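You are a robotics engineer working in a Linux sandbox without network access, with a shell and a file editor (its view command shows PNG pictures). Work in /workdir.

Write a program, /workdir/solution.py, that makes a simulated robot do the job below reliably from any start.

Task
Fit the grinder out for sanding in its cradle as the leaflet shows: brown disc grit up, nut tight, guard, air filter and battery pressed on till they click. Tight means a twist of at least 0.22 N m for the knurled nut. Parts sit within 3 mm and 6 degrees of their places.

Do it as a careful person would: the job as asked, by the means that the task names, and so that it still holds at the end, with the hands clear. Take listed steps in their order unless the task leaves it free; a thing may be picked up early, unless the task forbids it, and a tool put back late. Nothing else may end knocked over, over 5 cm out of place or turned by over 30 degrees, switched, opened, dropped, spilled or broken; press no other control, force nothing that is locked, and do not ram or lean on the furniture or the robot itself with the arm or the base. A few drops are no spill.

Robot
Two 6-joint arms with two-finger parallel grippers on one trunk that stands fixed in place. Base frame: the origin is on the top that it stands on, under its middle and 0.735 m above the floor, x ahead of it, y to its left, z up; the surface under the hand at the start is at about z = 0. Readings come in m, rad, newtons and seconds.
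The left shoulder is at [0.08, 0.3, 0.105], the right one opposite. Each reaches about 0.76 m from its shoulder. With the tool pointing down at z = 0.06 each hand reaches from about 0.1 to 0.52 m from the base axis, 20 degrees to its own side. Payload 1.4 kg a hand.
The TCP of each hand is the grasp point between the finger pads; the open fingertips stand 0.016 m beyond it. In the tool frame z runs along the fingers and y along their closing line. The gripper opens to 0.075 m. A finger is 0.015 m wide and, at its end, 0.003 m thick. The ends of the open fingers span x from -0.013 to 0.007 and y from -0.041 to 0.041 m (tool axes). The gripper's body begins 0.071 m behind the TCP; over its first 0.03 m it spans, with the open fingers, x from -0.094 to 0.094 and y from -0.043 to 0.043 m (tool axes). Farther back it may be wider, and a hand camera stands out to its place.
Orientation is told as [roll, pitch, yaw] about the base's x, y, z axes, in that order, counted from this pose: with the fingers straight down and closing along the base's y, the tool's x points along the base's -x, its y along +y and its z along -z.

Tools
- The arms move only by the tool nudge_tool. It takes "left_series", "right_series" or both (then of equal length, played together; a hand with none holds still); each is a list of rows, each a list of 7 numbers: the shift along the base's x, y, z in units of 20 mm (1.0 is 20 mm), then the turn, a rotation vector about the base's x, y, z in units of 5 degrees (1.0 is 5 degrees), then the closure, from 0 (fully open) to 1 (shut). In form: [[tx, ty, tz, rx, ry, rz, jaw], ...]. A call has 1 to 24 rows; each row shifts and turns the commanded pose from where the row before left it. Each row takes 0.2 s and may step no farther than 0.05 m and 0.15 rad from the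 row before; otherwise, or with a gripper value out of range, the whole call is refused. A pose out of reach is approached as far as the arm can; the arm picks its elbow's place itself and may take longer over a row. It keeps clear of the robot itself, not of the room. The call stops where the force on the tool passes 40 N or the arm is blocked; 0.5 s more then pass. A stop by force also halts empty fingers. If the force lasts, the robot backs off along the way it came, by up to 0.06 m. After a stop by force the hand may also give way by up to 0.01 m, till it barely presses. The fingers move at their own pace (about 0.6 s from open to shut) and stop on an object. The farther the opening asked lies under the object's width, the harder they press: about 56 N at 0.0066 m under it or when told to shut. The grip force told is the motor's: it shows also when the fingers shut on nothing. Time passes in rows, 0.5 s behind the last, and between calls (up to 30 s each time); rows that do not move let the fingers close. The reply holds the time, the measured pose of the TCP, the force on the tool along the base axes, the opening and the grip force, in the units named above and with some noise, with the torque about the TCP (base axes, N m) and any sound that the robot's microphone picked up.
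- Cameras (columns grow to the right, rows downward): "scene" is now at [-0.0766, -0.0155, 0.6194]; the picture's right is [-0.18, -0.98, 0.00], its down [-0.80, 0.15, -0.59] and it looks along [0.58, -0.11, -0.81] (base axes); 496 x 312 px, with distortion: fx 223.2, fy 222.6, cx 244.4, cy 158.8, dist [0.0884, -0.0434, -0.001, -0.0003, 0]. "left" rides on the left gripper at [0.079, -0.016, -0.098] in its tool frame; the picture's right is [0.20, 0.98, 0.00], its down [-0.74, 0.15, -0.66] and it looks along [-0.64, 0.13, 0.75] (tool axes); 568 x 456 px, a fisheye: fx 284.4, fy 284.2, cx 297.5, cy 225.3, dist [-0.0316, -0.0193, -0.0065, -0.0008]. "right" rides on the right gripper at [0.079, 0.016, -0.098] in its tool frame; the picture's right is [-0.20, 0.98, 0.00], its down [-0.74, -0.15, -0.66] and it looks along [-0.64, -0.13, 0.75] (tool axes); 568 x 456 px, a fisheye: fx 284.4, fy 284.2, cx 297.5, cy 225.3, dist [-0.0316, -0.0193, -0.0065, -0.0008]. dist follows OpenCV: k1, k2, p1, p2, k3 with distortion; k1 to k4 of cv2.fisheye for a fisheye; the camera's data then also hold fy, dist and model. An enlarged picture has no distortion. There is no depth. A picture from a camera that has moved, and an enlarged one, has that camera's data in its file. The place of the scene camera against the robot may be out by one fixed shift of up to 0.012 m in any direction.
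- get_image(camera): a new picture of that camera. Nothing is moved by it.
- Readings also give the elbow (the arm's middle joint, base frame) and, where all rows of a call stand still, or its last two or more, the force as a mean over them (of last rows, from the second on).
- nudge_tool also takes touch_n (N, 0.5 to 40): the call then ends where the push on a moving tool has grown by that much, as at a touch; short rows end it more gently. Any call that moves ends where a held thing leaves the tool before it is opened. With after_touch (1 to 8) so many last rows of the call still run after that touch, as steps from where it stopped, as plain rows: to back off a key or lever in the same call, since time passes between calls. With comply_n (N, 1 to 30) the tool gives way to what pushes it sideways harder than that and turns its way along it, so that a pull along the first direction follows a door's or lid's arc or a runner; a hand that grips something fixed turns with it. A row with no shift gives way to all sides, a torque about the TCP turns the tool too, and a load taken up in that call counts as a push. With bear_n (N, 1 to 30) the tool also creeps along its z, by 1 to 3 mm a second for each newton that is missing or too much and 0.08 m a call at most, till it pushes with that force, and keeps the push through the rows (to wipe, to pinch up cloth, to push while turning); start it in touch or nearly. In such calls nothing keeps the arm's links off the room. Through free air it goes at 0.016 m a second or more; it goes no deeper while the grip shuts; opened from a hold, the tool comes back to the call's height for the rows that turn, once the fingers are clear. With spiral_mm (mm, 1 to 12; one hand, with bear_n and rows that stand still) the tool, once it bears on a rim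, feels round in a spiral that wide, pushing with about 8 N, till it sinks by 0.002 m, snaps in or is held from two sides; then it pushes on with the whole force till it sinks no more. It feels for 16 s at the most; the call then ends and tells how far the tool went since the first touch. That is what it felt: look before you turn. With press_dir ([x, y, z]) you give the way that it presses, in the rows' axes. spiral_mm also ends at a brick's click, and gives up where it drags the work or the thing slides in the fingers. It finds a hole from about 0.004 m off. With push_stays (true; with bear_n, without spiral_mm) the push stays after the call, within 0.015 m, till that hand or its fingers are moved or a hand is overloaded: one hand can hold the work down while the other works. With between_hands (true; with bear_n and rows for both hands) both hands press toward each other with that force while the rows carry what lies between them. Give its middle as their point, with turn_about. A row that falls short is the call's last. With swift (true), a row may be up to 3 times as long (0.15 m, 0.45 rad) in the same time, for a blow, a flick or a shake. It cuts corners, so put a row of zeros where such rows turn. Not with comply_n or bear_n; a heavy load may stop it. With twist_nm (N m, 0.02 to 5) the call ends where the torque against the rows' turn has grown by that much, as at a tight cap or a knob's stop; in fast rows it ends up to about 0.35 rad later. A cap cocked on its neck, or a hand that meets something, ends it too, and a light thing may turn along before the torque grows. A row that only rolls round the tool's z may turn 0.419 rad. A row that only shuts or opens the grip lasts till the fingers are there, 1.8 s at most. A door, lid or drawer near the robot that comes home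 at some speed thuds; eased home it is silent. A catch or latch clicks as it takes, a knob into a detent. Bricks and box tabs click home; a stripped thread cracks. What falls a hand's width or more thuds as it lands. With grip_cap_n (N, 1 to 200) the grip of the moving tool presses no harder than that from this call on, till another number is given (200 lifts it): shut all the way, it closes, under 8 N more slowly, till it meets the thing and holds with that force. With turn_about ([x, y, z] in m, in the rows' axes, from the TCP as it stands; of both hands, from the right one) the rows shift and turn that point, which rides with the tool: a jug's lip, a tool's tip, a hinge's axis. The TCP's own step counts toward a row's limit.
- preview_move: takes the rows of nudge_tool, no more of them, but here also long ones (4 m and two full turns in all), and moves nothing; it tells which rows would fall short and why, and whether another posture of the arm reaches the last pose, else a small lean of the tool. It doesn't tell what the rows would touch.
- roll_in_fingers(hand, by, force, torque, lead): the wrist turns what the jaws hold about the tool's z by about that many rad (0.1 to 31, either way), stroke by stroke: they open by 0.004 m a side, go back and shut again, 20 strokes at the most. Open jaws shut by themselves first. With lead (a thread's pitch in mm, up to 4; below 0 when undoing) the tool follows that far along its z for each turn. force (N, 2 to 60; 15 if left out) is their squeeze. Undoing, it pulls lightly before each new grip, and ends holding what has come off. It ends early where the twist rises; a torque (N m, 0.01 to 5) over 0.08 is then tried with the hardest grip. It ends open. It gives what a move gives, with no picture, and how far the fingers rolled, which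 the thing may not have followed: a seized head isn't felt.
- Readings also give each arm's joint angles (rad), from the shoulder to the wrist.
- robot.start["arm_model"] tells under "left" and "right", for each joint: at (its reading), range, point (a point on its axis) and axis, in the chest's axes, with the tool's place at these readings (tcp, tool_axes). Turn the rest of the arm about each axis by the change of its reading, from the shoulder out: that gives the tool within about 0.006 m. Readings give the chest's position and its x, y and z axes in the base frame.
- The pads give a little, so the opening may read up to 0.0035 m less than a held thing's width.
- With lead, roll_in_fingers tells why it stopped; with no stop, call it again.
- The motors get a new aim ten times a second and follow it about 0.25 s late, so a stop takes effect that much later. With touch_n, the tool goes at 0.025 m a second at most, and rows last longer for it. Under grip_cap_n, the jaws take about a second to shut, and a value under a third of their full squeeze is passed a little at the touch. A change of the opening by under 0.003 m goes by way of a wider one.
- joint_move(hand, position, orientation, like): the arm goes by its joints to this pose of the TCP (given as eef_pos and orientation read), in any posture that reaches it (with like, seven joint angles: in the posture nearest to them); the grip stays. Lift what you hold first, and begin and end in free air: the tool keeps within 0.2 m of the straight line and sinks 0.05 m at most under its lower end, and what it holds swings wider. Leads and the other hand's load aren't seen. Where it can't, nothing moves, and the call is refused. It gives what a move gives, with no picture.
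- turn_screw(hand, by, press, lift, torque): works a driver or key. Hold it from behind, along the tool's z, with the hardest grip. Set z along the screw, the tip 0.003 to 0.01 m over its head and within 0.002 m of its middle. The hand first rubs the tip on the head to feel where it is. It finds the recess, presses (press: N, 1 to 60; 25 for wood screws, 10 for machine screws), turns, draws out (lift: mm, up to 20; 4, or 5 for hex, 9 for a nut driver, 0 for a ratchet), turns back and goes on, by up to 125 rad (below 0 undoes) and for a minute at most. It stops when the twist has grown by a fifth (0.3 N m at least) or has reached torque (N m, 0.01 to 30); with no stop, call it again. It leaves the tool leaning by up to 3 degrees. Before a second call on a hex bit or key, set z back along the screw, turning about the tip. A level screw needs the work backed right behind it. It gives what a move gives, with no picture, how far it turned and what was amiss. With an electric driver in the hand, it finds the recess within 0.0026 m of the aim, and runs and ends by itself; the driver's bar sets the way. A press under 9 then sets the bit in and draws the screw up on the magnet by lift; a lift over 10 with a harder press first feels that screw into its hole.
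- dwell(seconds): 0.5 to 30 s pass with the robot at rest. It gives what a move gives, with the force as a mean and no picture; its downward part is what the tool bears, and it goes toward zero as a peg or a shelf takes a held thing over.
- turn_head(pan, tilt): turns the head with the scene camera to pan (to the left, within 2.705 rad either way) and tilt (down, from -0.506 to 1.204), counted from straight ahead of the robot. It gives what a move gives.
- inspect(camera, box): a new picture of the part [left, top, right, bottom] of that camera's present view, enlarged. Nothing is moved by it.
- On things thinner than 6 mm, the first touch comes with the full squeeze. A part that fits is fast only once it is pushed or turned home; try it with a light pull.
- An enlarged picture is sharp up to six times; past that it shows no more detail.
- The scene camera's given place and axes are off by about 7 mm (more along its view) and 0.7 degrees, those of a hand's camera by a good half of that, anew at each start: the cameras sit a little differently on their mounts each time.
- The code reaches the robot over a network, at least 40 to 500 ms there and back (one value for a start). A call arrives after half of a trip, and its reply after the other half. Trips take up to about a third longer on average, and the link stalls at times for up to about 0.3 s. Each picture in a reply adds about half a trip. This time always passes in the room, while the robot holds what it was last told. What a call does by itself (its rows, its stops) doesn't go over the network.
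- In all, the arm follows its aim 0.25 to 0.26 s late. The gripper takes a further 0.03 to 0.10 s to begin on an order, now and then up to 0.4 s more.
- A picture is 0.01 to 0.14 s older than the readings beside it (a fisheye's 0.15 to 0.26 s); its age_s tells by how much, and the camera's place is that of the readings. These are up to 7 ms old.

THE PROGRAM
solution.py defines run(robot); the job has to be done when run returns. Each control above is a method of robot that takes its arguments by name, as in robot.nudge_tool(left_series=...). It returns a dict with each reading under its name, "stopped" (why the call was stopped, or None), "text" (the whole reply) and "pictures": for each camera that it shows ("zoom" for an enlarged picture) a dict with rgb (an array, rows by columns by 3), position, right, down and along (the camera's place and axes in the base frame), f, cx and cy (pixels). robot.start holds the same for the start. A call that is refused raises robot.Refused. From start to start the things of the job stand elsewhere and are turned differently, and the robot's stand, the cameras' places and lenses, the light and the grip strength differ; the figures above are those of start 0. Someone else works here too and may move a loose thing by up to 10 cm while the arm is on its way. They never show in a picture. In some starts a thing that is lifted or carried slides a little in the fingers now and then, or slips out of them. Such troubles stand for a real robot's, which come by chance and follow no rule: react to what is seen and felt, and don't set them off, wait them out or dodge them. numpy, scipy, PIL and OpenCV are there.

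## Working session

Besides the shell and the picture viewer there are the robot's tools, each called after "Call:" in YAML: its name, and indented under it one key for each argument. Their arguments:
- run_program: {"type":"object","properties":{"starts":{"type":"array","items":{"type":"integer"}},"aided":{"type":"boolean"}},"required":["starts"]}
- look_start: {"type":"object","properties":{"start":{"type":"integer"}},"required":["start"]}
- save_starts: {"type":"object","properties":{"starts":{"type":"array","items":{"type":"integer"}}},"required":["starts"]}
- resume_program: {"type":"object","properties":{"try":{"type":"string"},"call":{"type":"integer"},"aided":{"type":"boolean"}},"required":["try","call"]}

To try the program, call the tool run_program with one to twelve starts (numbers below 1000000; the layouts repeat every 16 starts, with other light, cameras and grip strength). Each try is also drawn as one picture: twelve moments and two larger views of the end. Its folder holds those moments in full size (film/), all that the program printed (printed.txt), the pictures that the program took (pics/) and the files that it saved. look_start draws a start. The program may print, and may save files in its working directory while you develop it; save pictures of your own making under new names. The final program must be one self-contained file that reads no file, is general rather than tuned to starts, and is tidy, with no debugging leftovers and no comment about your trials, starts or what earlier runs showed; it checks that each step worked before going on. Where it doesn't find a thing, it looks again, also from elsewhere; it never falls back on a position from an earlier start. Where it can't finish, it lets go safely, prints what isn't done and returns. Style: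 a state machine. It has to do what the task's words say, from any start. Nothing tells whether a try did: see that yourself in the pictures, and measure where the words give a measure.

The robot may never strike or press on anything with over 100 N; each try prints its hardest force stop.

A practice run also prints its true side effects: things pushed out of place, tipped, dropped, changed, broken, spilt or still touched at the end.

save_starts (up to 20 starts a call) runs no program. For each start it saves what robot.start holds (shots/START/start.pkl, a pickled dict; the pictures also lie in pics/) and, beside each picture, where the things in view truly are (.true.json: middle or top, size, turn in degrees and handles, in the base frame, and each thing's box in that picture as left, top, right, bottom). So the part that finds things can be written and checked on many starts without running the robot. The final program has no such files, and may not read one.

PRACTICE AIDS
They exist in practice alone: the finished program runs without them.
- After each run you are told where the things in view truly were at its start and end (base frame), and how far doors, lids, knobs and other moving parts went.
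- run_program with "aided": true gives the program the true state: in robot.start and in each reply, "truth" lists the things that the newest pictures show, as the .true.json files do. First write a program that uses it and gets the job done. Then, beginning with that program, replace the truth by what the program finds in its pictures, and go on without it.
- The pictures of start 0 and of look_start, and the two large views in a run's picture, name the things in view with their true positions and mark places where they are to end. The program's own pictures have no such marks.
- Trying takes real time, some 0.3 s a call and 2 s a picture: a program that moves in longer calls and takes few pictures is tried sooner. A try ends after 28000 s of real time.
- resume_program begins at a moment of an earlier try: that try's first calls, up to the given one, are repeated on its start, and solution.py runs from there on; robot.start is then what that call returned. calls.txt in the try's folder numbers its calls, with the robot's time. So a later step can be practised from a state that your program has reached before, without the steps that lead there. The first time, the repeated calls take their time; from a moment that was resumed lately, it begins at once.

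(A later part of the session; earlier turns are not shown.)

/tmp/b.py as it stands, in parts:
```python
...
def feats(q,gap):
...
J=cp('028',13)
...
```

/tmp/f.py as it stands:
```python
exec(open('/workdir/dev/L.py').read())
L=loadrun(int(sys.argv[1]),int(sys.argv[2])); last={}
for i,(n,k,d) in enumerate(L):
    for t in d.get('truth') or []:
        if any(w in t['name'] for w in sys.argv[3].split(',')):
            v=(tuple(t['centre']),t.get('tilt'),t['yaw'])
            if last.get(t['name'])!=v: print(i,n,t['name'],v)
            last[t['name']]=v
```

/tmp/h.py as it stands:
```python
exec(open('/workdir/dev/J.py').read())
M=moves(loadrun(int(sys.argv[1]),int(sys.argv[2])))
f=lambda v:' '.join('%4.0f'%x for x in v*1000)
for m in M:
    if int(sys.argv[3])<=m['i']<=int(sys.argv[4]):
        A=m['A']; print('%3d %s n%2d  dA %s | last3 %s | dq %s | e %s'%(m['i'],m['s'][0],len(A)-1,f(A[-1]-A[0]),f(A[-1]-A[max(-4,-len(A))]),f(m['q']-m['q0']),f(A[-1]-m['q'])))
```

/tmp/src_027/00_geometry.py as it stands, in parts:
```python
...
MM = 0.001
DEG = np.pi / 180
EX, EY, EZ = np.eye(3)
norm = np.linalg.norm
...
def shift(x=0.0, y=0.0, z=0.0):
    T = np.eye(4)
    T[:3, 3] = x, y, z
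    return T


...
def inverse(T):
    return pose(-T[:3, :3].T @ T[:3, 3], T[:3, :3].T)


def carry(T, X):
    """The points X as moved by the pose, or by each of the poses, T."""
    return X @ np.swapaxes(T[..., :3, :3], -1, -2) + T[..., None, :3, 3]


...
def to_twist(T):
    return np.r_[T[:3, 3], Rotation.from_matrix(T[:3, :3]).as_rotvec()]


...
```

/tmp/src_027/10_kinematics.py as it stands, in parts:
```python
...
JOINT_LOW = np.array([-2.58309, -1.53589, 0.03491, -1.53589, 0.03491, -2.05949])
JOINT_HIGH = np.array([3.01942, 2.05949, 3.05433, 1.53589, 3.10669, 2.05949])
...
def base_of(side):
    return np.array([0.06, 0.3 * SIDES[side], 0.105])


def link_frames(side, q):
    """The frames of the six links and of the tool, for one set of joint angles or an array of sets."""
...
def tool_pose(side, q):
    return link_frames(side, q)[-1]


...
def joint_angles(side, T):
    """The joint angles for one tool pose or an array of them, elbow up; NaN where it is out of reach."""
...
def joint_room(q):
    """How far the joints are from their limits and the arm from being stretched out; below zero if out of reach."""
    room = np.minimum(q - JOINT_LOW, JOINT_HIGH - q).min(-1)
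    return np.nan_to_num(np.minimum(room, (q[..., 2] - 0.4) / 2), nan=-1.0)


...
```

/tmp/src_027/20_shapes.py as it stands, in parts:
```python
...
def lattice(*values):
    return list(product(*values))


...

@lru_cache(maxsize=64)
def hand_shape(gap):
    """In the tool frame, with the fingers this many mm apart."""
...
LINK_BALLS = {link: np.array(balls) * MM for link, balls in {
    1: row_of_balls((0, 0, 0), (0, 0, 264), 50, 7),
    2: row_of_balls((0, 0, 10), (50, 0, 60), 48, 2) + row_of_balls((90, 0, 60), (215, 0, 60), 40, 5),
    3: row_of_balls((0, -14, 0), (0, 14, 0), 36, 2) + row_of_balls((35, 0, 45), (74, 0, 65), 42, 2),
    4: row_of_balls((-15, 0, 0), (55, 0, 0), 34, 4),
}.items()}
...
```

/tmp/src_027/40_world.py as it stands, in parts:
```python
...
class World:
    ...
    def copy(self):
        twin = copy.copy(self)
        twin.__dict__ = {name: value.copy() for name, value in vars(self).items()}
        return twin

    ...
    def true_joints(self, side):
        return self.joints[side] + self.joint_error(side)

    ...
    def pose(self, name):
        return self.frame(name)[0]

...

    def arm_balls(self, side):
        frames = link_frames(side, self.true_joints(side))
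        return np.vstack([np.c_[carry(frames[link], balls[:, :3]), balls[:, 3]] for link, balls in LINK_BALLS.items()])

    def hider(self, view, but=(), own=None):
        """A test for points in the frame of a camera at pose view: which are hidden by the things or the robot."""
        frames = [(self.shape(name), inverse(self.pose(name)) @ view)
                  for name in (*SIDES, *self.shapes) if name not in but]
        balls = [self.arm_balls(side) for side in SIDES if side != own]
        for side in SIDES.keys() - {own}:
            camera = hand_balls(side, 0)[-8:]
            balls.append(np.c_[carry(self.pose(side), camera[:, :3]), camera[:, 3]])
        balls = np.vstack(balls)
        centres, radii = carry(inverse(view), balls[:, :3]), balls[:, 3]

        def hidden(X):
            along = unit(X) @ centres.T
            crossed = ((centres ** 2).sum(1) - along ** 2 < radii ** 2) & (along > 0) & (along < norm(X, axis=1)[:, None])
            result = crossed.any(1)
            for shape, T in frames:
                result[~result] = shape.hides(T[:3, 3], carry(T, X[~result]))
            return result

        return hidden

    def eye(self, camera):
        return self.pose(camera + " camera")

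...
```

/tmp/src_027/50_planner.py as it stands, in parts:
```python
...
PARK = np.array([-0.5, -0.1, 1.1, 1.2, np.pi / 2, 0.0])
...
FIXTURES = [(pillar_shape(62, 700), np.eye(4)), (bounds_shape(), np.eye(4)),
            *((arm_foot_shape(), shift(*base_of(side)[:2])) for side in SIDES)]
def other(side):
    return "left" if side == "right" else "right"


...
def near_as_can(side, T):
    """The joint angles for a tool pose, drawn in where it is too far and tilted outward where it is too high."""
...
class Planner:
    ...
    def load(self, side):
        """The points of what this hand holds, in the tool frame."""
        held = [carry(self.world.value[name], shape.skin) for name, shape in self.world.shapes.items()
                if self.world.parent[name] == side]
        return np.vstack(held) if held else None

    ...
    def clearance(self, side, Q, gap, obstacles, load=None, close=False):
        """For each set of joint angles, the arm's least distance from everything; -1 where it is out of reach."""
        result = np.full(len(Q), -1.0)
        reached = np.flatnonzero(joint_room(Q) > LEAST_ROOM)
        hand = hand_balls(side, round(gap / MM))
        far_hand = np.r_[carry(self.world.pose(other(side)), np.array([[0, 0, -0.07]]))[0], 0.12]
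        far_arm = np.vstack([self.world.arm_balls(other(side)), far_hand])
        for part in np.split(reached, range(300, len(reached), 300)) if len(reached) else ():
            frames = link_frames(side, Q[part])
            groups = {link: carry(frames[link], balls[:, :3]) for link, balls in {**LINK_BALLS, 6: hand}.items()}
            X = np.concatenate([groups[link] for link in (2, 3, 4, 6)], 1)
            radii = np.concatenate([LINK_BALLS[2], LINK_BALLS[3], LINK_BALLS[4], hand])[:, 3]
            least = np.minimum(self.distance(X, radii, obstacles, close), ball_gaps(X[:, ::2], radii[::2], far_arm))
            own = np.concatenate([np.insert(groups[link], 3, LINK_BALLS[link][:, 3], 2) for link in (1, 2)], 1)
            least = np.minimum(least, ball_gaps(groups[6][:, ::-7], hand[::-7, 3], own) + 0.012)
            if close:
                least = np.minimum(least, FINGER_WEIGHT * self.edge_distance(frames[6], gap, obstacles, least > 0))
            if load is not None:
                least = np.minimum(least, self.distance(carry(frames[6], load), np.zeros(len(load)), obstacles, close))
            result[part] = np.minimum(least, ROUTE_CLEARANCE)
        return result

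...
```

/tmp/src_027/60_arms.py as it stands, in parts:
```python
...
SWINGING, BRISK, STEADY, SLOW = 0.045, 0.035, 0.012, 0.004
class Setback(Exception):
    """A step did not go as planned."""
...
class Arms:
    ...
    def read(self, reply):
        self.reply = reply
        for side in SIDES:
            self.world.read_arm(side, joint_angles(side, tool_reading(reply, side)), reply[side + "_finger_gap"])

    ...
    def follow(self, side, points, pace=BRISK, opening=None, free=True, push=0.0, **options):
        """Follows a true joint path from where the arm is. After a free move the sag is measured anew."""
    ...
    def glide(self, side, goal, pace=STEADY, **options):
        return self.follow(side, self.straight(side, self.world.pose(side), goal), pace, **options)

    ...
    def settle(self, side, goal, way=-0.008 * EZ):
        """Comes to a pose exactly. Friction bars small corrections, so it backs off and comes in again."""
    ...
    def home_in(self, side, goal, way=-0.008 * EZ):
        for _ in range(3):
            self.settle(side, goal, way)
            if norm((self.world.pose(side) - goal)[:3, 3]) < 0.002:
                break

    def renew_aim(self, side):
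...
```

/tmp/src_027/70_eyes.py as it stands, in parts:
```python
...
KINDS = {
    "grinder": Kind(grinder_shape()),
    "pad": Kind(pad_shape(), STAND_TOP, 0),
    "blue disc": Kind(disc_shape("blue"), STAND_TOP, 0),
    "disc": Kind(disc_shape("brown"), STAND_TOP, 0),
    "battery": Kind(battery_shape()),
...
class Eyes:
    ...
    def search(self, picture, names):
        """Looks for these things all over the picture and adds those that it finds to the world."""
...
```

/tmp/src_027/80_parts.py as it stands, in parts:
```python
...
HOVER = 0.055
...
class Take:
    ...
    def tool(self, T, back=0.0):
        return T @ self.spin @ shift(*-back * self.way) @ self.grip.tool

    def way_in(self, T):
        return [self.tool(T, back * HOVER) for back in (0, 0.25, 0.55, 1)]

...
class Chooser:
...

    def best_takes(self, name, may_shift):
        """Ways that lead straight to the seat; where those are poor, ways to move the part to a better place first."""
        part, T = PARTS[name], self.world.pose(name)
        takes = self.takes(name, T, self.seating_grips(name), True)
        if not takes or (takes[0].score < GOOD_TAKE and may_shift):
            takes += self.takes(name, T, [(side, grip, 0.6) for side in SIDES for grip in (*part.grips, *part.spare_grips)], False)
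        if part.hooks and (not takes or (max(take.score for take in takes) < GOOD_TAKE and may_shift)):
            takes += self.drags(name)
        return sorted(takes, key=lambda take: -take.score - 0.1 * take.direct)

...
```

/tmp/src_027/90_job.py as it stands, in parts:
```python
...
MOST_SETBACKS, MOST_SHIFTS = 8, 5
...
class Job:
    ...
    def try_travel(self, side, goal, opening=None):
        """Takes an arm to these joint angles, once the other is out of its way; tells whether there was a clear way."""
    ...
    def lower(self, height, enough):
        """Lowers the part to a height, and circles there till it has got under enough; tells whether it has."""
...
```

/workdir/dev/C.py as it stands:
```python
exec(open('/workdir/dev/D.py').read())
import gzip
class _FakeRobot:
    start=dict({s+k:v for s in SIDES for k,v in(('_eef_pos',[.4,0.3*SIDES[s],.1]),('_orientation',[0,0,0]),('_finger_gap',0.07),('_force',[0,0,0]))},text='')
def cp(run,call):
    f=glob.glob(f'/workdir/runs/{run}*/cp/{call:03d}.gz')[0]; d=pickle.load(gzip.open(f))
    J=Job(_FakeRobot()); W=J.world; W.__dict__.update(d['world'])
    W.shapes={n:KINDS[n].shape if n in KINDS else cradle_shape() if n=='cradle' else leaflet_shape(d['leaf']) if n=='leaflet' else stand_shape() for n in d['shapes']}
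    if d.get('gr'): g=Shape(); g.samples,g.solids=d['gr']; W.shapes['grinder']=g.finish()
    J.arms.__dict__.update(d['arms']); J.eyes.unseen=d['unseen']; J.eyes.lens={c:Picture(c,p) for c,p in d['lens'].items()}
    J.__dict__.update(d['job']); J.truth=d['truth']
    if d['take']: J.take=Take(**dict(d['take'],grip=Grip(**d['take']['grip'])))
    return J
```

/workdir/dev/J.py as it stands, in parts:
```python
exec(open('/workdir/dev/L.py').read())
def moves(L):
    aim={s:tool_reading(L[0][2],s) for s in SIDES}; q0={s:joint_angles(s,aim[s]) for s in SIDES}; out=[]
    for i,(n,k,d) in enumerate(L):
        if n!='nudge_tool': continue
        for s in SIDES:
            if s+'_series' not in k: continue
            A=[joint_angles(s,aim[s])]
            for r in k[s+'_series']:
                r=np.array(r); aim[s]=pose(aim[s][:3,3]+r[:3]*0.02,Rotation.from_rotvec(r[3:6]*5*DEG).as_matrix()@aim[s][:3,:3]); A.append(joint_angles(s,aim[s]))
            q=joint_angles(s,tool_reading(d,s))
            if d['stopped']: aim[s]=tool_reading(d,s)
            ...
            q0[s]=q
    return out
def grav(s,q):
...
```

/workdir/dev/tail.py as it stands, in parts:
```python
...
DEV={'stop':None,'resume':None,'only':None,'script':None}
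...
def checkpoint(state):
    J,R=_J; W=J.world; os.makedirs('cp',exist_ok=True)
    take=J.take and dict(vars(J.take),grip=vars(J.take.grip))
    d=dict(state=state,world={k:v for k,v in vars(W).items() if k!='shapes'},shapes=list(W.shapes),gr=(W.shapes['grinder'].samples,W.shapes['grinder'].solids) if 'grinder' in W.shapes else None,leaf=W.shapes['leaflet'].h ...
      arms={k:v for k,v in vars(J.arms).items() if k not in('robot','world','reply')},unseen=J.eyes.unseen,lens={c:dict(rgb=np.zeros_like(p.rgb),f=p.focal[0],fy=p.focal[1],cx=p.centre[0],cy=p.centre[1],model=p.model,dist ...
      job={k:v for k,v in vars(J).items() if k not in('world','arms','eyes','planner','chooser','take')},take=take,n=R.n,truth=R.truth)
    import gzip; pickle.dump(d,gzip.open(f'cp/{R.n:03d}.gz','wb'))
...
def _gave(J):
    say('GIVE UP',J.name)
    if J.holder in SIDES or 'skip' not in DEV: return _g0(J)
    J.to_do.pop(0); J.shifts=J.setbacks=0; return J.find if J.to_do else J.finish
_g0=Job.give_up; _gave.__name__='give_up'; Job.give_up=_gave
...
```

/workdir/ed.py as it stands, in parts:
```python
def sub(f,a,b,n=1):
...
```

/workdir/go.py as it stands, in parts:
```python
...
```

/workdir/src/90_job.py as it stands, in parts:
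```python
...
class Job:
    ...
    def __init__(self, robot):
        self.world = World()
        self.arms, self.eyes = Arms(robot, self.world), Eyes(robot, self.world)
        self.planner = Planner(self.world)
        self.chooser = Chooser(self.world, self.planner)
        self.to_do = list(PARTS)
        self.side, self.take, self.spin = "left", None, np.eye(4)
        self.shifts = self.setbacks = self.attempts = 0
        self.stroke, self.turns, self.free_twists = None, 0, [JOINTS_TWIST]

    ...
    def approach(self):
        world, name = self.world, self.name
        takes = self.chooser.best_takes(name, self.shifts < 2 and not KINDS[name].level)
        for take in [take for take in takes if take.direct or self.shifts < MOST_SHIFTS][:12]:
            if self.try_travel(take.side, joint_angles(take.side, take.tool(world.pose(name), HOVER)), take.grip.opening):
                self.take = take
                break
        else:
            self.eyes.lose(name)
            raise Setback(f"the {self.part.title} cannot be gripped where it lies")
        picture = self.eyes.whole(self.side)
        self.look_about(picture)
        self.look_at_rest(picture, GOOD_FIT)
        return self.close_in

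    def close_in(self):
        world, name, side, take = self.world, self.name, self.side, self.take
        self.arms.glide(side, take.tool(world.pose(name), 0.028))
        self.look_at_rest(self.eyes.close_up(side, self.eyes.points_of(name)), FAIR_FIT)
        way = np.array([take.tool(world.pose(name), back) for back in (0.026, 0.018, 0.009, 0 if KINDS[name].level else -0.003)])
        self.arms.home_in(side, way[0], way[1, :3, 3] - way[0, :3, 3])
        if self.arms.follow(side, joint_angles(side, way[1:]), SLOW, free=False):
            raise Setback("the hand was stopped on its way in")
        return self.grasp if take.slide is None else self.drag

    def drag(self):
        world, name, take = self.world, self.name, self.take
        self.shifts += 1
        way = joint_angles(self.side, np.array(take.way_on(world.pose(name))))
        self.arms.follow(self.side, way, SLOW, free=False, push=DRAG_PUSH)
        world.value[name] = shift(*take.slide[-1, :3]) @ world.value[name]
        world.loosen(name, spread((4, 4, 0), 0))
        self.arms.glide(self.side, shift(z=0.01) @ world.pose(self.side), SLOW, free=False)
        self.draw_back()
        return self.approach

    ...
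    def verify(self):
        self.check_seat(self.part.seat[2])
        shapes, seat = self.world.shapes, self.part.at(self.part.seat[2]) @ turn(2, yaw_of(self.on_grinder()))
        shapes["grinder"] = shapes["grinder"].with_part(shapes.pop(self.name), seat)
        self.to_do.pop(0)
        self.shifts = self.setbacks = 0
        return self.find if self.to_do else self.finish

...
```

```bash
cd /workdir; cat >> /tmp/b.py <<'E'
print('-----')
J.world.joints['left']=PARK.copy()
from scipy.optimize import minimize
X=[];Y=[]
for Q,gap,t in P:
    m=re.search(r'\(row (\d+): the arm would meet',t); k=int(m[1])-1 if m else 24
    for j in range(max(0,k-4),k): X.append(Q[j]);Y.append(0)
    if m: X.append(Q[k]);Y.append(1)
X=np.array(X);Y=np.array(Y); F=link_frames(side,X)
c=J.planner.clearance(side,X,0.05,FIXTURES)
print('fail c',np.sort(c[Y==1])[::-1][:40]*1000)
pickle.dump((X,Y,c),open('/tmp/xy.pkl','wb'))
np.set_printoptions(precision=2)
for i in np.argsort(-c*(Y==1)-10*(Y==1))[:25]:
    f=feats(X[i],0.05); print(f"c{c[i]*1000:3.0f}",X[i],(F[6][i][:3,3]*1000).round(),f"pil{f['pillar']*1000:4.0f} base{f['base']*1000:4.0f} l1 {f[1]*1000:4.0f}", 'elbow',(F[2][i][:3,3]*1000).round())
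E
python3 /tmp/b.py | sed -n '/-----/,$p'
```

```text
-----
fail c [25. 25. 25. 25. 25. 25. 25. 25. 25. 25. 25. 25. 25. 25. 25. 25. 25. 25. 25. 25. 24. 24. 24. 24. 24. 24. 23. 23. 23. 23. 23. 22. 21. 21. 21. 21. 20. 20. 20. 20.]
c 25 [-0.88 -0.55  2.48  1.23  1.12 -1.45] [ 165. -375.   59.] pil 364 base  86 l1    9 elbow [ -15. -208.  330.]
c 25 [-1.64 -0.63  2.42  1.31  1.57  1.29] [  95. -415.   82.] pil 374 base  90 l1   10 elbow [  69. -165.  318.]
c 25 [ 1.13 -0.31  2.36  1.17  1.47  0.69] [  76. -162.   63.] pil 133 base 107 l1   31 elbow [  34. -355.  356.]
c 25 [ 0.8  -0.6   2.44  1.28  1.67  1.41] [ 126. -194.   71.] pil 112 base  92 l1   12 elbow [ -30. -391.  324.]
c 25 [ 0.92 -0.22  2.43  1.11  1.23  0.89] [  69. -145.   54.] pil 115 base 112 l1   39 elbow [  37. -330.  362.]
c 25 [-0.25 -0.54  2.48  1.23  1.29 -1.54] [ 181. -328.   52.] pil 301 base  87 l1   13 elbow [ -52. -271.  332.]
c 25 [ 1.06 -0.57  2.51  1.24  2.14  1.43] [ 161. -227.   57.] pil 140 base  78 l1   -0 elbow [   1. -407.  327.]
c 25 [-1.81 -0.36  2.47  1.1   1.34  1.04] [ 101. -445.   52.] pil 404 base 106 l1   32 elbow [  78. -228.  352.]
c 25 [ 1.52 -0.68  2.58  1.14  1.73 -1.48] [ 136. -179.   57.] pil 134 base  84 l1    7 elbow [  53. -446.  310.]
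c 25 [-0.85 -0.6   2.56  1.13  1.56  1.5 ] [ 179. -367.   45.] pil 357 base  88 l1   11 elbow [ -25. -204.  324.]
c 25 [-0.08 -0.68  2.38  1.44  1.67 -1.38] [ 152. -368.  104.] pil 293 base  85 l1    4 elbow [ -85. -288.  311.]
c 25 [ 0.93 -0.27  2.32  1.22  1.4   0.69] [  93. -163.   72.] pil 144 base 111 l1   34 elbow [  30. -340.  359.]
c 25 [-1.37 -0.26  2.37  1.13  1.5   0.52] [ 120. -421.   52.] pil 366 base 108 l1   35 elbow [  50. -252.  360.]
c 25 [-0.36 -0.49  2.5   1.29  1.19  1.05] [ 177. -240.   80.] pil 248 base  86 l1    9 elbow [ -37. -264.  338.]
c 25 [-1.6  -0.59  2.45  1.33  1.26  0.93] [ 141. -389.   91.] pil 362 base  88 l1    7 elbow [  64. -174.  325.]
c 25 [-1.01 -0.49  2.45  1.16  1.57  0.49] [ 137. -383.   59.] pil 304 base  89 l1   14 elbow [   5. -213.  339.]
c 25 [ 1.1  -0.57  2.42  1.16  1.4  -0.79] [ 122. -184.   73.] pil 140 base  98 l1   14 elbow [   4. -410.  327.]
c 25 [ 0.38 -0.58  2.47  1.21  1.51 -1.23] [ 185. -284.   62.] pil 242 base  88 l1   11 elbow [ -55. -346.  326.]
c 25 [-0.37 -0.57  2.46  1.22  1.82  1.36] [ 180. -347.   62.] pil 299 base  90 l1   13 elbow [ -53. -256.  328.]
c 25 [-0.58 -0.48  2.55  1.14  1.37  1.1 ] [ 188. -299.   47.] pil 292 base  85 l1   12 elbow [ -26. -244.  339.]
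c 24 [ 2.34 -0.55  2.53  1.22  1.96 -1.34] [  59. -151.   76.] pil 122 base  86 l1   11 elbow [ 141. -384.  331.]
c 24 [-0.47 -0.68  2.62  1.07  1.79 -1.49] [ 142. -429.   53.] pil 345 base  88 l1    9 elbow [ -70. -235.  311.]
c 24 [ 1.28 -0.44  2.54  1.22  2.25  1.66] [ 159. -213.   43.] pil 128 base  79 l1    6 elbow [  33. -389.  344.]
c 24 [ 0.45 -0.41  2.48  1.18  1.82 -0.66] [ 179. -317.   60.] pil 264 base  81 l1    5 elbow [ -17. -337.  347.]
c 24 [-1.09 -0.57  2.4   1.41  1.93  1.79] [  98. -411.   78.] pil 375 base  88 l1   10 elbow [   3. -192.  327.]
```

```bash
cd /workdir; cat > /tmp/c.py <<'E'
exec(open('/workdir/dev/C.py').read())
X,Y,c=pickle.load(open('/tmp/xy.pkl','rb')); side='right'; F=link_frames(side,X)
pts=np.array(lattice(np.arange(-90,101,10),np.arange(-40,41,10),np.arange(-170,30,10)))*MM
W=carry(F[6],pts)
def seg(A,B):
    d=B-A; t=np.clip(((W-A[:,None])*d[:,None]).sum(2)/(d*d).sum(1)[:,None],0,1); return norm(W-A[:,None]-t[...,None]*d[:,None],axis=2)
b=np.tile(base_of(side),(len(X),1)); S={}
for lo in(0,0.03,0.06): S['l1',lo]=seg(carry(F[1],np.array([[0,0,lo]]))[:,0],F[2][:,:3,3])
for hi in(-0.06,-0.03,0,0.02): S['base',hi]=seg(b*(1,1,0),b+hi*EZ)
S['sh']=norm(W-F[1][:,None,:3,3],axis=2)
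S['pil']=seg(b*0,b*0+EZ)
left=Y==1
for it in range(8):
    best=(0,)
    for k,D in S.items():
        R=np.sort(D[Y==0],0)[1]; n=((D<R)&left[:,None]).sum(0); i=n.argmax()
        if n[i]>best[0]: best=(n[i],k,pts[i]*1000,R[i]*1000,D[:,i]<R[i])
    if not best[0]: break
    print(best[:4]); left=left&~best[4]
print(left.sum())
E
python3 /tmp/c.py
```

```text
(np.int64(19), ('l1', 0), array([-20.,  20., -60.]), np.float64(92.71000596408365))
(np.int64(15), ('l1', 0), array([-10., -40., -40.]), np.float64(65.12880544309184))
(np.int64(12), ('base', 0), array([ 100.,   20., -110.]), np.float64(64.3012536941832))
(np.int64(10), ('l1', 0), array([  60.,   20., -100.]), np.float64(63.77155254149375))
(np.int64(8), ('l1', 0), array([-20., -40., -80.]), np.float64(74.15121641292181))
(np.int64(7), ('l1', 0), array([ 100.,   20., -120.]), np.float64(42.353087068117496))
(np.int64(6), ('l1', 0), array([-70.,  30., -70.]), np.float64(80.87296523937964))
(np.int64(6), ('l1', 0), array([-10.,  30., -70.]), np.float64(82.36663149449568))
97
```

```bash
cd /workdir; cat > /tmp/c.py <<'E'
exec(open('/workdir/dev/C.py').read())
X,Y,c=pickle.load(open('/tmp/xy.pkl','rb')); side='right'; F=link_frames(side,X)
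b=np.tile(base_of(side),(len(X),1)); S={}
def seg(W,A,B):
    d=B-A; t=np.clip(((W-A[:,None])*d[:,None]).sum(2)/(d*d).sum(1)[:,None],0,1); return norm(W-A[:,None]-t[...,None]*d[:,None],axis=2)
PT={}
for l,pts in {6:lattice(np.arange(-90,101,10),np.arange(-40,41,20),np.arange(-170,30,10)),4:lattice(range(-40,180,10),range(-30,31,15),range(-30,31,15))}.items():
    pts=np.array(pts)*MM; W=carry(F[l],pts); PT[l]=pts
    for lo in(0,0.06):
        for xo in(-0.02,0,0.02): S[l,'l1',lo,xo]=seg(W,carry(F[1],np.array([[xo,0,lo]]))[:,0],carry(F[1],np.array([[xo,0,0.26]]))[:,0])
    for hi in(-0.03,0,0.02): S[l,'base',hi]=seg(W,b*(1,1,0),b+hi*EZ)
    S[l,'pil']=seg(W,b*0,b*0+EZ)
left=Y==1
for it in range(6):
    best=(0,)
    for k,D in S.items():
        R=np.sort(D[Y==0],0)[12]; n=((D<R)&left[:,None]).sum(0); i=n.argmax()
        if n[i]>best[0]: best=(n[i],k,PT[k[0]][i]*1000,R[i]*1000,D[:,i]<R[i])
    if not best[0]: break
    print(best[:4]); left=left&~best[4]
print(left.sum(),(Y==0).sum())
print(np.percentile(X[Y==1,2],[0,5,25,50,75,100]))
for lo in np.arange(2.0,2.8,0.05):
    m=(X[:,2]>=lo)&(X[:,2]<lo+0.05)&(c>0.005); print(round(lo,2),(m&(Y==0)).sum(),(m&(Y==1)).sum())
s=X[:,2]+0.5*X[:,3]
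for lo in np.arange(2.5,3.4,0.05):
    m=(s>=lo)&(s<lo+0.05)&(c>0.005); print(round(lo,2),(m&(Y==0)).sum(),(m&(Y==1)).sum())
E
python3 /tmp/c.py
```

```text
(np.int64(35), (6, 'l1', 0, 0), array([-10.,  20., -60.]), np.float64(91.86665852063145))
(np.int64(28), (6, 'l1', 0.06, -0.02), array([  90.,   20., -150.]), np.float64(83.20896774000772))
(np.int64(25), (6, 'l1', 0, -0.02), array([-20., -40., -70.]), np.float64(95.90935758754046))
(np.int64(18), (6, 'base', 0), array([  80.,   20., -100.]), np.float64(75.73341421821833))
(np.int64(10), (6, 'l1', 0, -0.02), array([-80.,   0., -90.]), np.float64(133.1183624339411))
(np.int64(7), (6, 'l1', 0, -0.02), array([-10., -40., -10.]), np.float64(82.99494881714423))
57 1680
[1.9369 2.308  2.357  2.4255 2.4993 2.8026]
2.0 31 0
2.05 27 0
2.1 51 0
2.15 56 0
2.2 60 0
2.25 88 1
2.3 137 7
2.35 142 16
2.4 116 12
2.45 103 27
2.5 84 14
2.55 43 9
2.6 21 3
2.65 11 1
2.7 7 1
2.75 3 2
2.5 13 0
2.55 8 0
2.6 20 0
2.65 19 0
2.7 61 0
2.75 63 0
2.8 106 0
2.85 94 0
2.9 91 5
2.95 157 5
3.0 173 16
3.05 116 36
3.1 46 20
3.15 11 9
3.2 6 2
3.25 1 0
3.3 0 0
3.35 0 0
```

```bash
cd /workdir; cat > /tmp/e.py <<'E'
from ed import sub
sub('10_kinematics.py','''    """How far the joints are from their limits and the arm from being stretched out; below zero if out of reach."""
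    room = np.minimum(q - JOINT_LOW, JOINT_HIGH - q).min(-1)
    return np.nan_to_num(np.minimum(room, (q[..., 2] - 0.4) / 2), nan=-1.0)''','''    """How far the joints are from their limits and the arm from being stretched or folded; below zero if out of reach."""
    room = np.minimum(q - JOINT_LOW, JOINT_HIGH - q).min(-1)
    return np.nan_to_num(np.min([room, (q[..., 2] - 0.4) / 2, 3.02 - q[..., 2] - q[..., 3] / 2], 0), nan=-1.0)''')
sub('50_planner.py','''        """For each set of joint angles, the arm's least distance from everything; -1 where it is out of reach."""''','''        """For each set of joint angles, the arm's least distance from everything; -1 where it is out of reach.
        The other arm is taken to be parked."""''')
sub('50_planner.py','''        far_hand = np.r_[carry(self.world.pose(other(side)), np.array([[0, 0, -0.07]]))[0], 0.12]
        far_arm = np.vstack([self.world.arm_balls(other(side)), far_hand])
''','''        far_hand = np.r_[carry(tool_pose(other(side), PARK), np.array([[0, 0, -0.07]]))[0], 0.12]
        far_arm = np.vstack([arm_balls(other(side), PARK), far_hand])
''')
sub('40_world.py','''    def arm_balls(self, side):
        frames = link_frames(side, self.true_joints(side))
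        return np.vstack([np.c_[carry(frames[link], balls[:, :3]), balls[:, 3]] for link, balls in LINK_BALLS.items()])

''','')
sub('40_world.py','self.arm_balls(side) for','arm_balls(side, self.true_joints(side)) for')
sub('20_shapes.py','''@lru_cache(maxsize=64)
def hand_balls''','''def arm_balls(side, q):
    frames = link_frames(side, q)
    return np.vstack([np.c_[carry(frames[link], balls[:, :3]), balls[:, 3]] for link, balls in LINK_BALLS.items()])


@lru_cache(maxsize=64)
def hand_balls''')
sub('60_arms.py','''        for _ in range(3):
            self.settle(side, goal, way)
            if norm((self.world.pose(side) - goal)[:3, 3]) < 0.002:
                break
''','''        for tolerance in (0.002, 0.002, 0.0045):
            self.settle(side, goal, way)
            if norm((self.world.pose(side) - goal)[:3, 3]) < tolerance:
                return
        raise Setback("the hand does not get to its place")
''')
sub('80_parts.py','''    def way_in(self, T):''','''    def is_like(self, take):
        return take.side == self.side and norm(to_twist(inverse(take.tool(np.eye(4))) @ self.tool(np.eye(4)))[3:]) < 20 * DEG

    def way_in(self, T):''')
sub('80_parts.py','''    def best_takes(self, name, may_shift):
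        """Ways that lead straight to the seat; where those are poor, ways to move the part to a better place first."""''','''    def best_takes(self, name, may_shift, tried):
        """Ways that lead straight to the seat; where those are poor, ways to move the part to a better place first.
        What is like a way that was tried before ranks lower."""''')
sub('80_parts.py','''key=lambda take: -take.score - 0.1 * take.direct)''','''key=lambda take: 0.12 * sum(map(take.is_like, tried)) - take.score - 0.1 * take.direct)''')
sub('90_job.py','''self.shifts < 2 and not KINDS[name].level)
        for take in [take for take in takes if take.direct or self.shifts < MOST_SHIFTS][:12]:
            if self.try_travel(take.side, joint_angles(take.side, take.tool(world.pose(name), HOVER)), take.grip.opening):
''','''self.shifts < 2 and not KINDS[name].level, self.tried)
        for take in [take for take in takes if take.direct or self.shifts < MOST_SHIFTS][:12]:
            lookout = near_as_can(take.side, shift(z=0.02) @ take.tool(world.pose(name), HOVER))
            if self.try_travel(take.side, lookout, take.grip.opening):
''')
sub('90_job.py','''        self.arms.glide(side, take.tool(world.pose(name), 0.028))
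''','''        self.tried.append(take)
        self.arms.follow(side, joint_angles(side, np.array([take.tool(world.pose(name), back) for back in (0.05, 0.028)])), STEADY)
''')
sub('90_job.py','''        self.side, self.take, self.spin = "left", None, np.eye(4)
''','''        self.side, self.take, self.tried, self.spin = "left", None, [], np.eye(4)
''')
sub('90_job.py','''        self.shifts = self.setbacks = 0
        return self.find if self.to_do''','''        self.shifts, self.setbacks, self.tried = 0, 0, []
        return self.find if self.to_do''')
sub('90_job.py','''        self.shifts += 1
        way = joint_angles''','''        self.shifts, self.tried = self.shifts + 1, []
        way = joint_angles''')
sub('90_job.py','''        self.shifts += 1
        place =''','''        self.shifts, self.tried = self.shifts + 1, []
        place =''')
E
python3 /tmp/e.py; sed -i "s/not in('world','arms','eyes','planner','chooser','take')/not in('world','arms','eyes','planner','chooser','take','tried')/; s/J.to_do.pop(0); J.shifts=J.setbacks=0;/J.to_do.pop(0); J.tried=[]; J.shifts=J.setbacks=0;/" dev/tail.py; cat dev/D.py | head -60; cat /tmp/d.py; grep -n "arm_balls" dev/*.py | head
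```

```text
exec(open('/workdir/dev/L.py').read())
TN={'guard':'black guard','flange':'steel flange','nut':'knurled nut','pad':'red backing pad','disc':'brown sanding disc','blue disc':'blue sanding disc','filter':'orange air filter','battery':'battery pack'}
def survey(s):
    L=loadrun(7 if s<24 else 8,s); tr={}
    for n,k,d in L:
        for t in d.get('truth') or []: tr[t['name']]=t
    W=World(); last=[d for n,k,d in L if 'left_eef_pos' in d][-1]
    for h in SIDES: W.read_arm(h,joint_angles(h,tool_reading(last,h)),last[h+'_finger_gap'])
    Z=[d['pictures']['zoom'] for n,k,d in L if n=='inspect']; pic=Picture.joined([Picture('scene',z) for z in Z])
    W.put('scene camera',camera_pose(Z[0]),spread((6,6,12),0.6))
    return W,pic,tr
def true_pose(tr,k):
    t=tr[TN[k]]; return shift(*t['centre'][:2],t['foot_top_z'][0])@turn(2,t['yaw']*DEG)@shift({'guard':-.0095,'battery':-.002}.get(k,0))
def overlay(W,pic,names,im=None,col=(0,255,0)):
    im=pic.rgb.copy() if im is None else im
    for n in names:
        T=W.relative(n,pic.camera+' camera')[0]
        u=pic.edges_of(W.shape(n),T,W.hider(W.eye(pic.camera),(n,),pic.camera))[0]
        for p in u: cv2.circle(im,tuple(int(round(v*16)) for v in p),12,col,-1,cv2.LINE_AA,4)
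    return im
def crop(W,pic,im,X,r=70,k=3):
    u=pic.project(carry(inverse(W.eye(pic.camera)),np.array([X])))[0].astype(int)
    return cv2.resize(np.pad(im,((r,r),(r,r),(0,0)))[u[1]:u[1]+2*r,u[0]:u[0]+2*r],None,fx=k,fy=k,interpolation=cv2.INTER_CUBIC)
def layout(s,done=()):
    W,pic,tr=survey(s); W.joints={h:PARK.copy() for h in SIDES}
    for n in 'left','right': pass
    E=Eyes(None,W); X,shown=E.in_view(pic,TABLE[::3,::3]); E.find_leaflet(pic,pic.colour_layers(X[shown])['white'])
    g=tr['cordless grinder']['centre']; G=shift(0.36,g[1]+0.096)@turn(2,-np.pi/2); C=spread(1,1)
    W.add('grinder',KINDS['grinder'].shape,G,C); W.add('cradle',cradle_shape(),G,C)
    for k in TN:
        T=true_pose(tr,k); W.add(k,KINDS[k].shape,T,C)
        if KINDS[k].level: W.add(k+' stand',stand_shape(),shift(*T[:2,3]),C)
    return W
def describe(W,name,t):
    T=t.tool(W.pose(name)); z=T[:3,2]; x=T[:3,0]
    tilt=np.arccos(-z[2])/DEG; head=np.arctan2(*(z[1::-1] if tilt>1 else -x[1::-1]))/DEG
    return f"{t.side[0]} h{head:.0f} t{tilt:.0f}{'v' if t.way[2]==-1 else ''}{'' if t.direct else ' S'} {t.score:.2f}"
exec(open('/workdir/dev/D.py').read())
def fitted(W,name):
    for n in PARTS:
        if n==name: break
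        W.add(n,KINDS[n].shape,PARTS[n].at(PARTS[n].seat[2]),spread(1,1),'grinder')
for s in map(int,sys.argv[2:]):
  for name in sys.argv[1].split(','):
    W=layout(s+16); fitted(W,name); C=Chooser(W,Planner(W)); o=f'{s} {name}'
    for k in range(3):
        t0=time.time(); T=C.best_takes(name,k<2)
        if not T: o+=' NONE'; break
        t=T[0]; o+=f' | {describe(W,name,t)} ({time.time()-t0:.0f}s)'
        if t.slide is None: break
        o+=f' drag {(t.slide[-1]*(1000,1000,0,57,57,57)).round()} n{len(t.slide)}'; W.value[name]=shift(*t.slide[-1,:3])@W.value[name]
    print(o,flush=True)
```

```bash
cd /workdir; sed -i 's/best_takes(name,k<2)/best_takes(name,k<2 and not KINDS[name].level,[])/' /tmp/d.py; cp /tmp/d.py /tmp/h.py /tmp/f.py dev/; head -20 dev/L.py; ./go.py -c "DEV['skip']=1; DEV['setbacks']=4; DEV['turns']=0.3"; (OMP_NUM_THREADS=1 python3 /tmp/d.py guard,flange,pad,disc,nut,filter,battery 0 1 2 3 4 5 6 7 8 9 10 11 12 13 14 15 > /tmp/all.txt 2>&1 &); sleep 45; cat /tmp/all.txt
```

```text
import glob,pickle,time,json,os,sys
for _f in sorted(glob.glob('/workdir/src/*.py')): exec(compile(open(_f).read(),_f,'exec'))
np.set_printoptions(precision=4,suppress=True,linewidth=190)
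def loadrun(run,start): return pickle.load(open(glob.glob(f'/workdir/runs/{run:03d}_start{start}*/log.pkl')[0],'rb'))
def sheet(ims,cols,out='/tmp/a.png',scale=1):
    h=max(i.shape[0] for i in ims);w=max(i.shape[1] for i in ims);r=(len(ims)+cols-1)//cols
    M=np.zeros((h*r,w*cols,3),np.uint8)
    for k,i in enumerate(ims): M[k//cols*h:k//cols*h+i.shape[0],k%cols*w:k%cols*w+i.shape[1]]=i
    if scale!=1: M=cv2.resize(M,None,fx=scale,fy=scale,interpolation=cv2.INTER_AREA)
    cv2.imwrite(out,M[...,::-1])
0 guard | r h-125 t32v 0.72 (3s)
0 flange | l h-85 t25 1.11 (2s)
0 pad | l h-75 t50 0.64 (3s)
0 disc | l h-30 t50 0.29 (3s)
0 nut | l h-77 t21v S 0.85 (17s) drag [ 60. -12.   0.  10.  -2.   4.] n13 | l h-91 t25 0.95 (1s)
0 filter | r h-135 t15 0.45 (1s)
0 battery | r h4 t25 S 0.75 (1s)
```

Call:
run_program:
  starts: [1]
  aided: true

```text
start 1: the program ran to its end; ended at 681 s after 283 calls; force stops 0; side effects: none; picture: runs/030_start1/film.png
truly, at the start (base frame, m): steel flange middle [0.276, 0.173, 0.004], turned 78.0 degrees; red backing pad middle [0.28, 0.24, 0.069], turned -90.0 degrees; brown sanding disc middle [0.42, 0.24, 0.061], turned -90.0 degrees; black guard middle [0.193, -0.317, 0.027], turned -173.0 degrees; knurled nut middle [0.316, -0.274, 0.007], turned 83.0 degrees; orange air filter middle [0.197, -0.071, 0.022], turned 14.0 degrees; battery pack middle [0.512, -0.333, 0.05], turned 126.0 degrees; blue sanding disc middle [0.36, 0.37, 0.061], turned -90.0 degrees; cordless grinder middle [0.411, -0.006, 0.096], turned -90.0 degrees; torch middle [0.67, 0.44, 0.022], turned -102.0 degrees; leaflet middle [0.631, 0.068, 0.133], turned -94.0 degrees; lid middle [0.67, -0.47, 0.153], turned -80.0 degrees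; penetrating oil can middle [0.67, -0.47, 0.081], turned -80.0 degrees
truly, at the end (base frame, m): red backing pad middle [0.359, 0.09, 0.143], turned -91.0 degrees; brown sanding disc middle [0.359, 0.091, 0.153], turned -137.0 degrees; black guard middle [0.36, 0.079, 0.132], turned -90.0 degrees; knurled nut middle [0.36, 0.09, 0.168], turned 20.0 degrees; orange air filter middle [0.359, -0.062, 0.08], turned 90.0 degrees; battery pack middle [0.359, -0.151, 0.078], turned -90.0 degrees; blue sanding disc middle [0.36, 0.37, 0.061], turned -90.0 degrees; lid middle [0.67, -0.47, 0.153], turned -80.0 degrees
 z104 tilt 3 yaw -89.0 gap 61.9 F [6.3 0.9 0.4]
[267  761s]   settle miss [-0.3  0.8  2.5]
[268  763s]     track right grinder q0.62 n94 d [ 0.4 -0.7 -1. ] [-0.3  0.  -0. ]
[268  764s]     track right battery q0.81 n119 d [-0.1  0.  -0. ] [0.  0.1 0. ]
[268  764s]   seat  off [-1.2  0.5 78.6] sd [0.3 0.3 0.4] lean 0.6 yaw 0.2 TRUE [ 358. -151.  153.] z102 tilt 1 yaw -90.0 gap 61.9 F [5.3 0.6 1. ]
[268  764s] == insert ['battery'] right  off [-1.2  0.5 78.6] sd [0.3 0.3 0.4] lean 0.6 yaw 0.2 TRUE [ 358. -151.  153.] z102 tilt 1 yaw -90.0 gap 61.9 F [5.3 0.6 1. ]
[270  775s]     track right grinder q0.50 n57 d [ 0.6 -0.1 -0.9] [-0.2 -0.  -0.1]
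[270  775s]     track right battery q0.80 n119 d [-0.1  0.   0. ] [ 0.   0.1 -0. ]
[271  778s]     track scene grinder q0.75 n247 d [ 0.  -0.1  0.1] [-0.  -0.1 -0. ]
[271  779s]     track scene battery q0.77 n197 d [ 1.3 -1.  -2.4] [-0.6 -0.3 -0.4]
[271  779s]   seat  off [ 0.3 -0.4 57. ] sd [0.3 0.7 0.7] lean 0.2 yaw -0.2 TRUE [ 359. -151.  133.] z83 tilt 1 yaw -90.0 gap 61.9 F [6.2 1.1 0.8]
[274  803s]     track right grinder q0.81 n55 d [-1.8 -2.4  2.7] [-0.4  0.4  0.1]
[274  804s]     track right battery q0.80 n119 d [-1.6  0.9  2.3] [0.7 0.8 0.8]
[275  807s]     track scene grinder q0.79 n264 d [ 0.1 -0.   0. ] [-0.  -0.1 -0.1]
[275  807s]     track scene battery q0.79 n143 d [ 1.3 -1.1 -0.2] [-0.3 -0.3 -0.6]
[275  807s]   seat  off [0.1 0.6 4.9] sd [0.3 0.4 0.5] lean 1.0 yaw -0.1 TRUE [ 359. -151.   82.] z31 tilt 1 yaw -90.0 gap 61.9 F [ 2.4 -1.5  4. ]
[275  807s] == press ['battery'] right  off [0.1 0.6 4.9] sd [0.3 0.4 0.5] lean 1.0 yaw -0.1 TRUE [ 359. -151.   82.] z31 tilt 1 yaw -90.0 gap 61.9 F [ 2.4 -1.5  4. ]
[277  815s]   PLAY None ['heard: snap']
[278  819s] == release ['battery'] right  off [ 0.1 -0.2  1.6] sd [0.6 1.1 0.7] lean 1.0 yaw -0.2 TRUE [ 358. -152.   79.] z28 tilt 1 yaw -90.0 gap 61.9 F [ 2.9 -2.9  3. ]
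[281  825s] == verify ['battery'] right  off [ 0.1 -0.2  1.6] sd [0.6 1.1 0.7] lean 1.0 yaw -0.2 TRUE [ 359. -151.   78.] z28 tilt 0 yaw -90.0 gap 75.2 F [-1.2  1.  -3.7]
[283  830s]     track scene grinder q0.78 n272 d [ 0. -0.  0.] [ 0. -0. -0.]
[283  830s]     track scene battery q0.77 n163 d [ 0.8 -0.   0.4] [-0.6 -0.  -0.3]
[283  830s]   on_seat ('scene', 0.028) True  off [ 0.7 -0.   0.4] sd [0.3 0.5 0.8] lean 0.6 yaw -0.3 TRUE [ 359. -151.   78.] z28 tilt 0 yaw -90.0 gap 75.2 F [-0.4  0.9 -3.8]
[283  830s]   verified
[283  830s] == finish [] right 
The grinder is fitted out for sanding.
```

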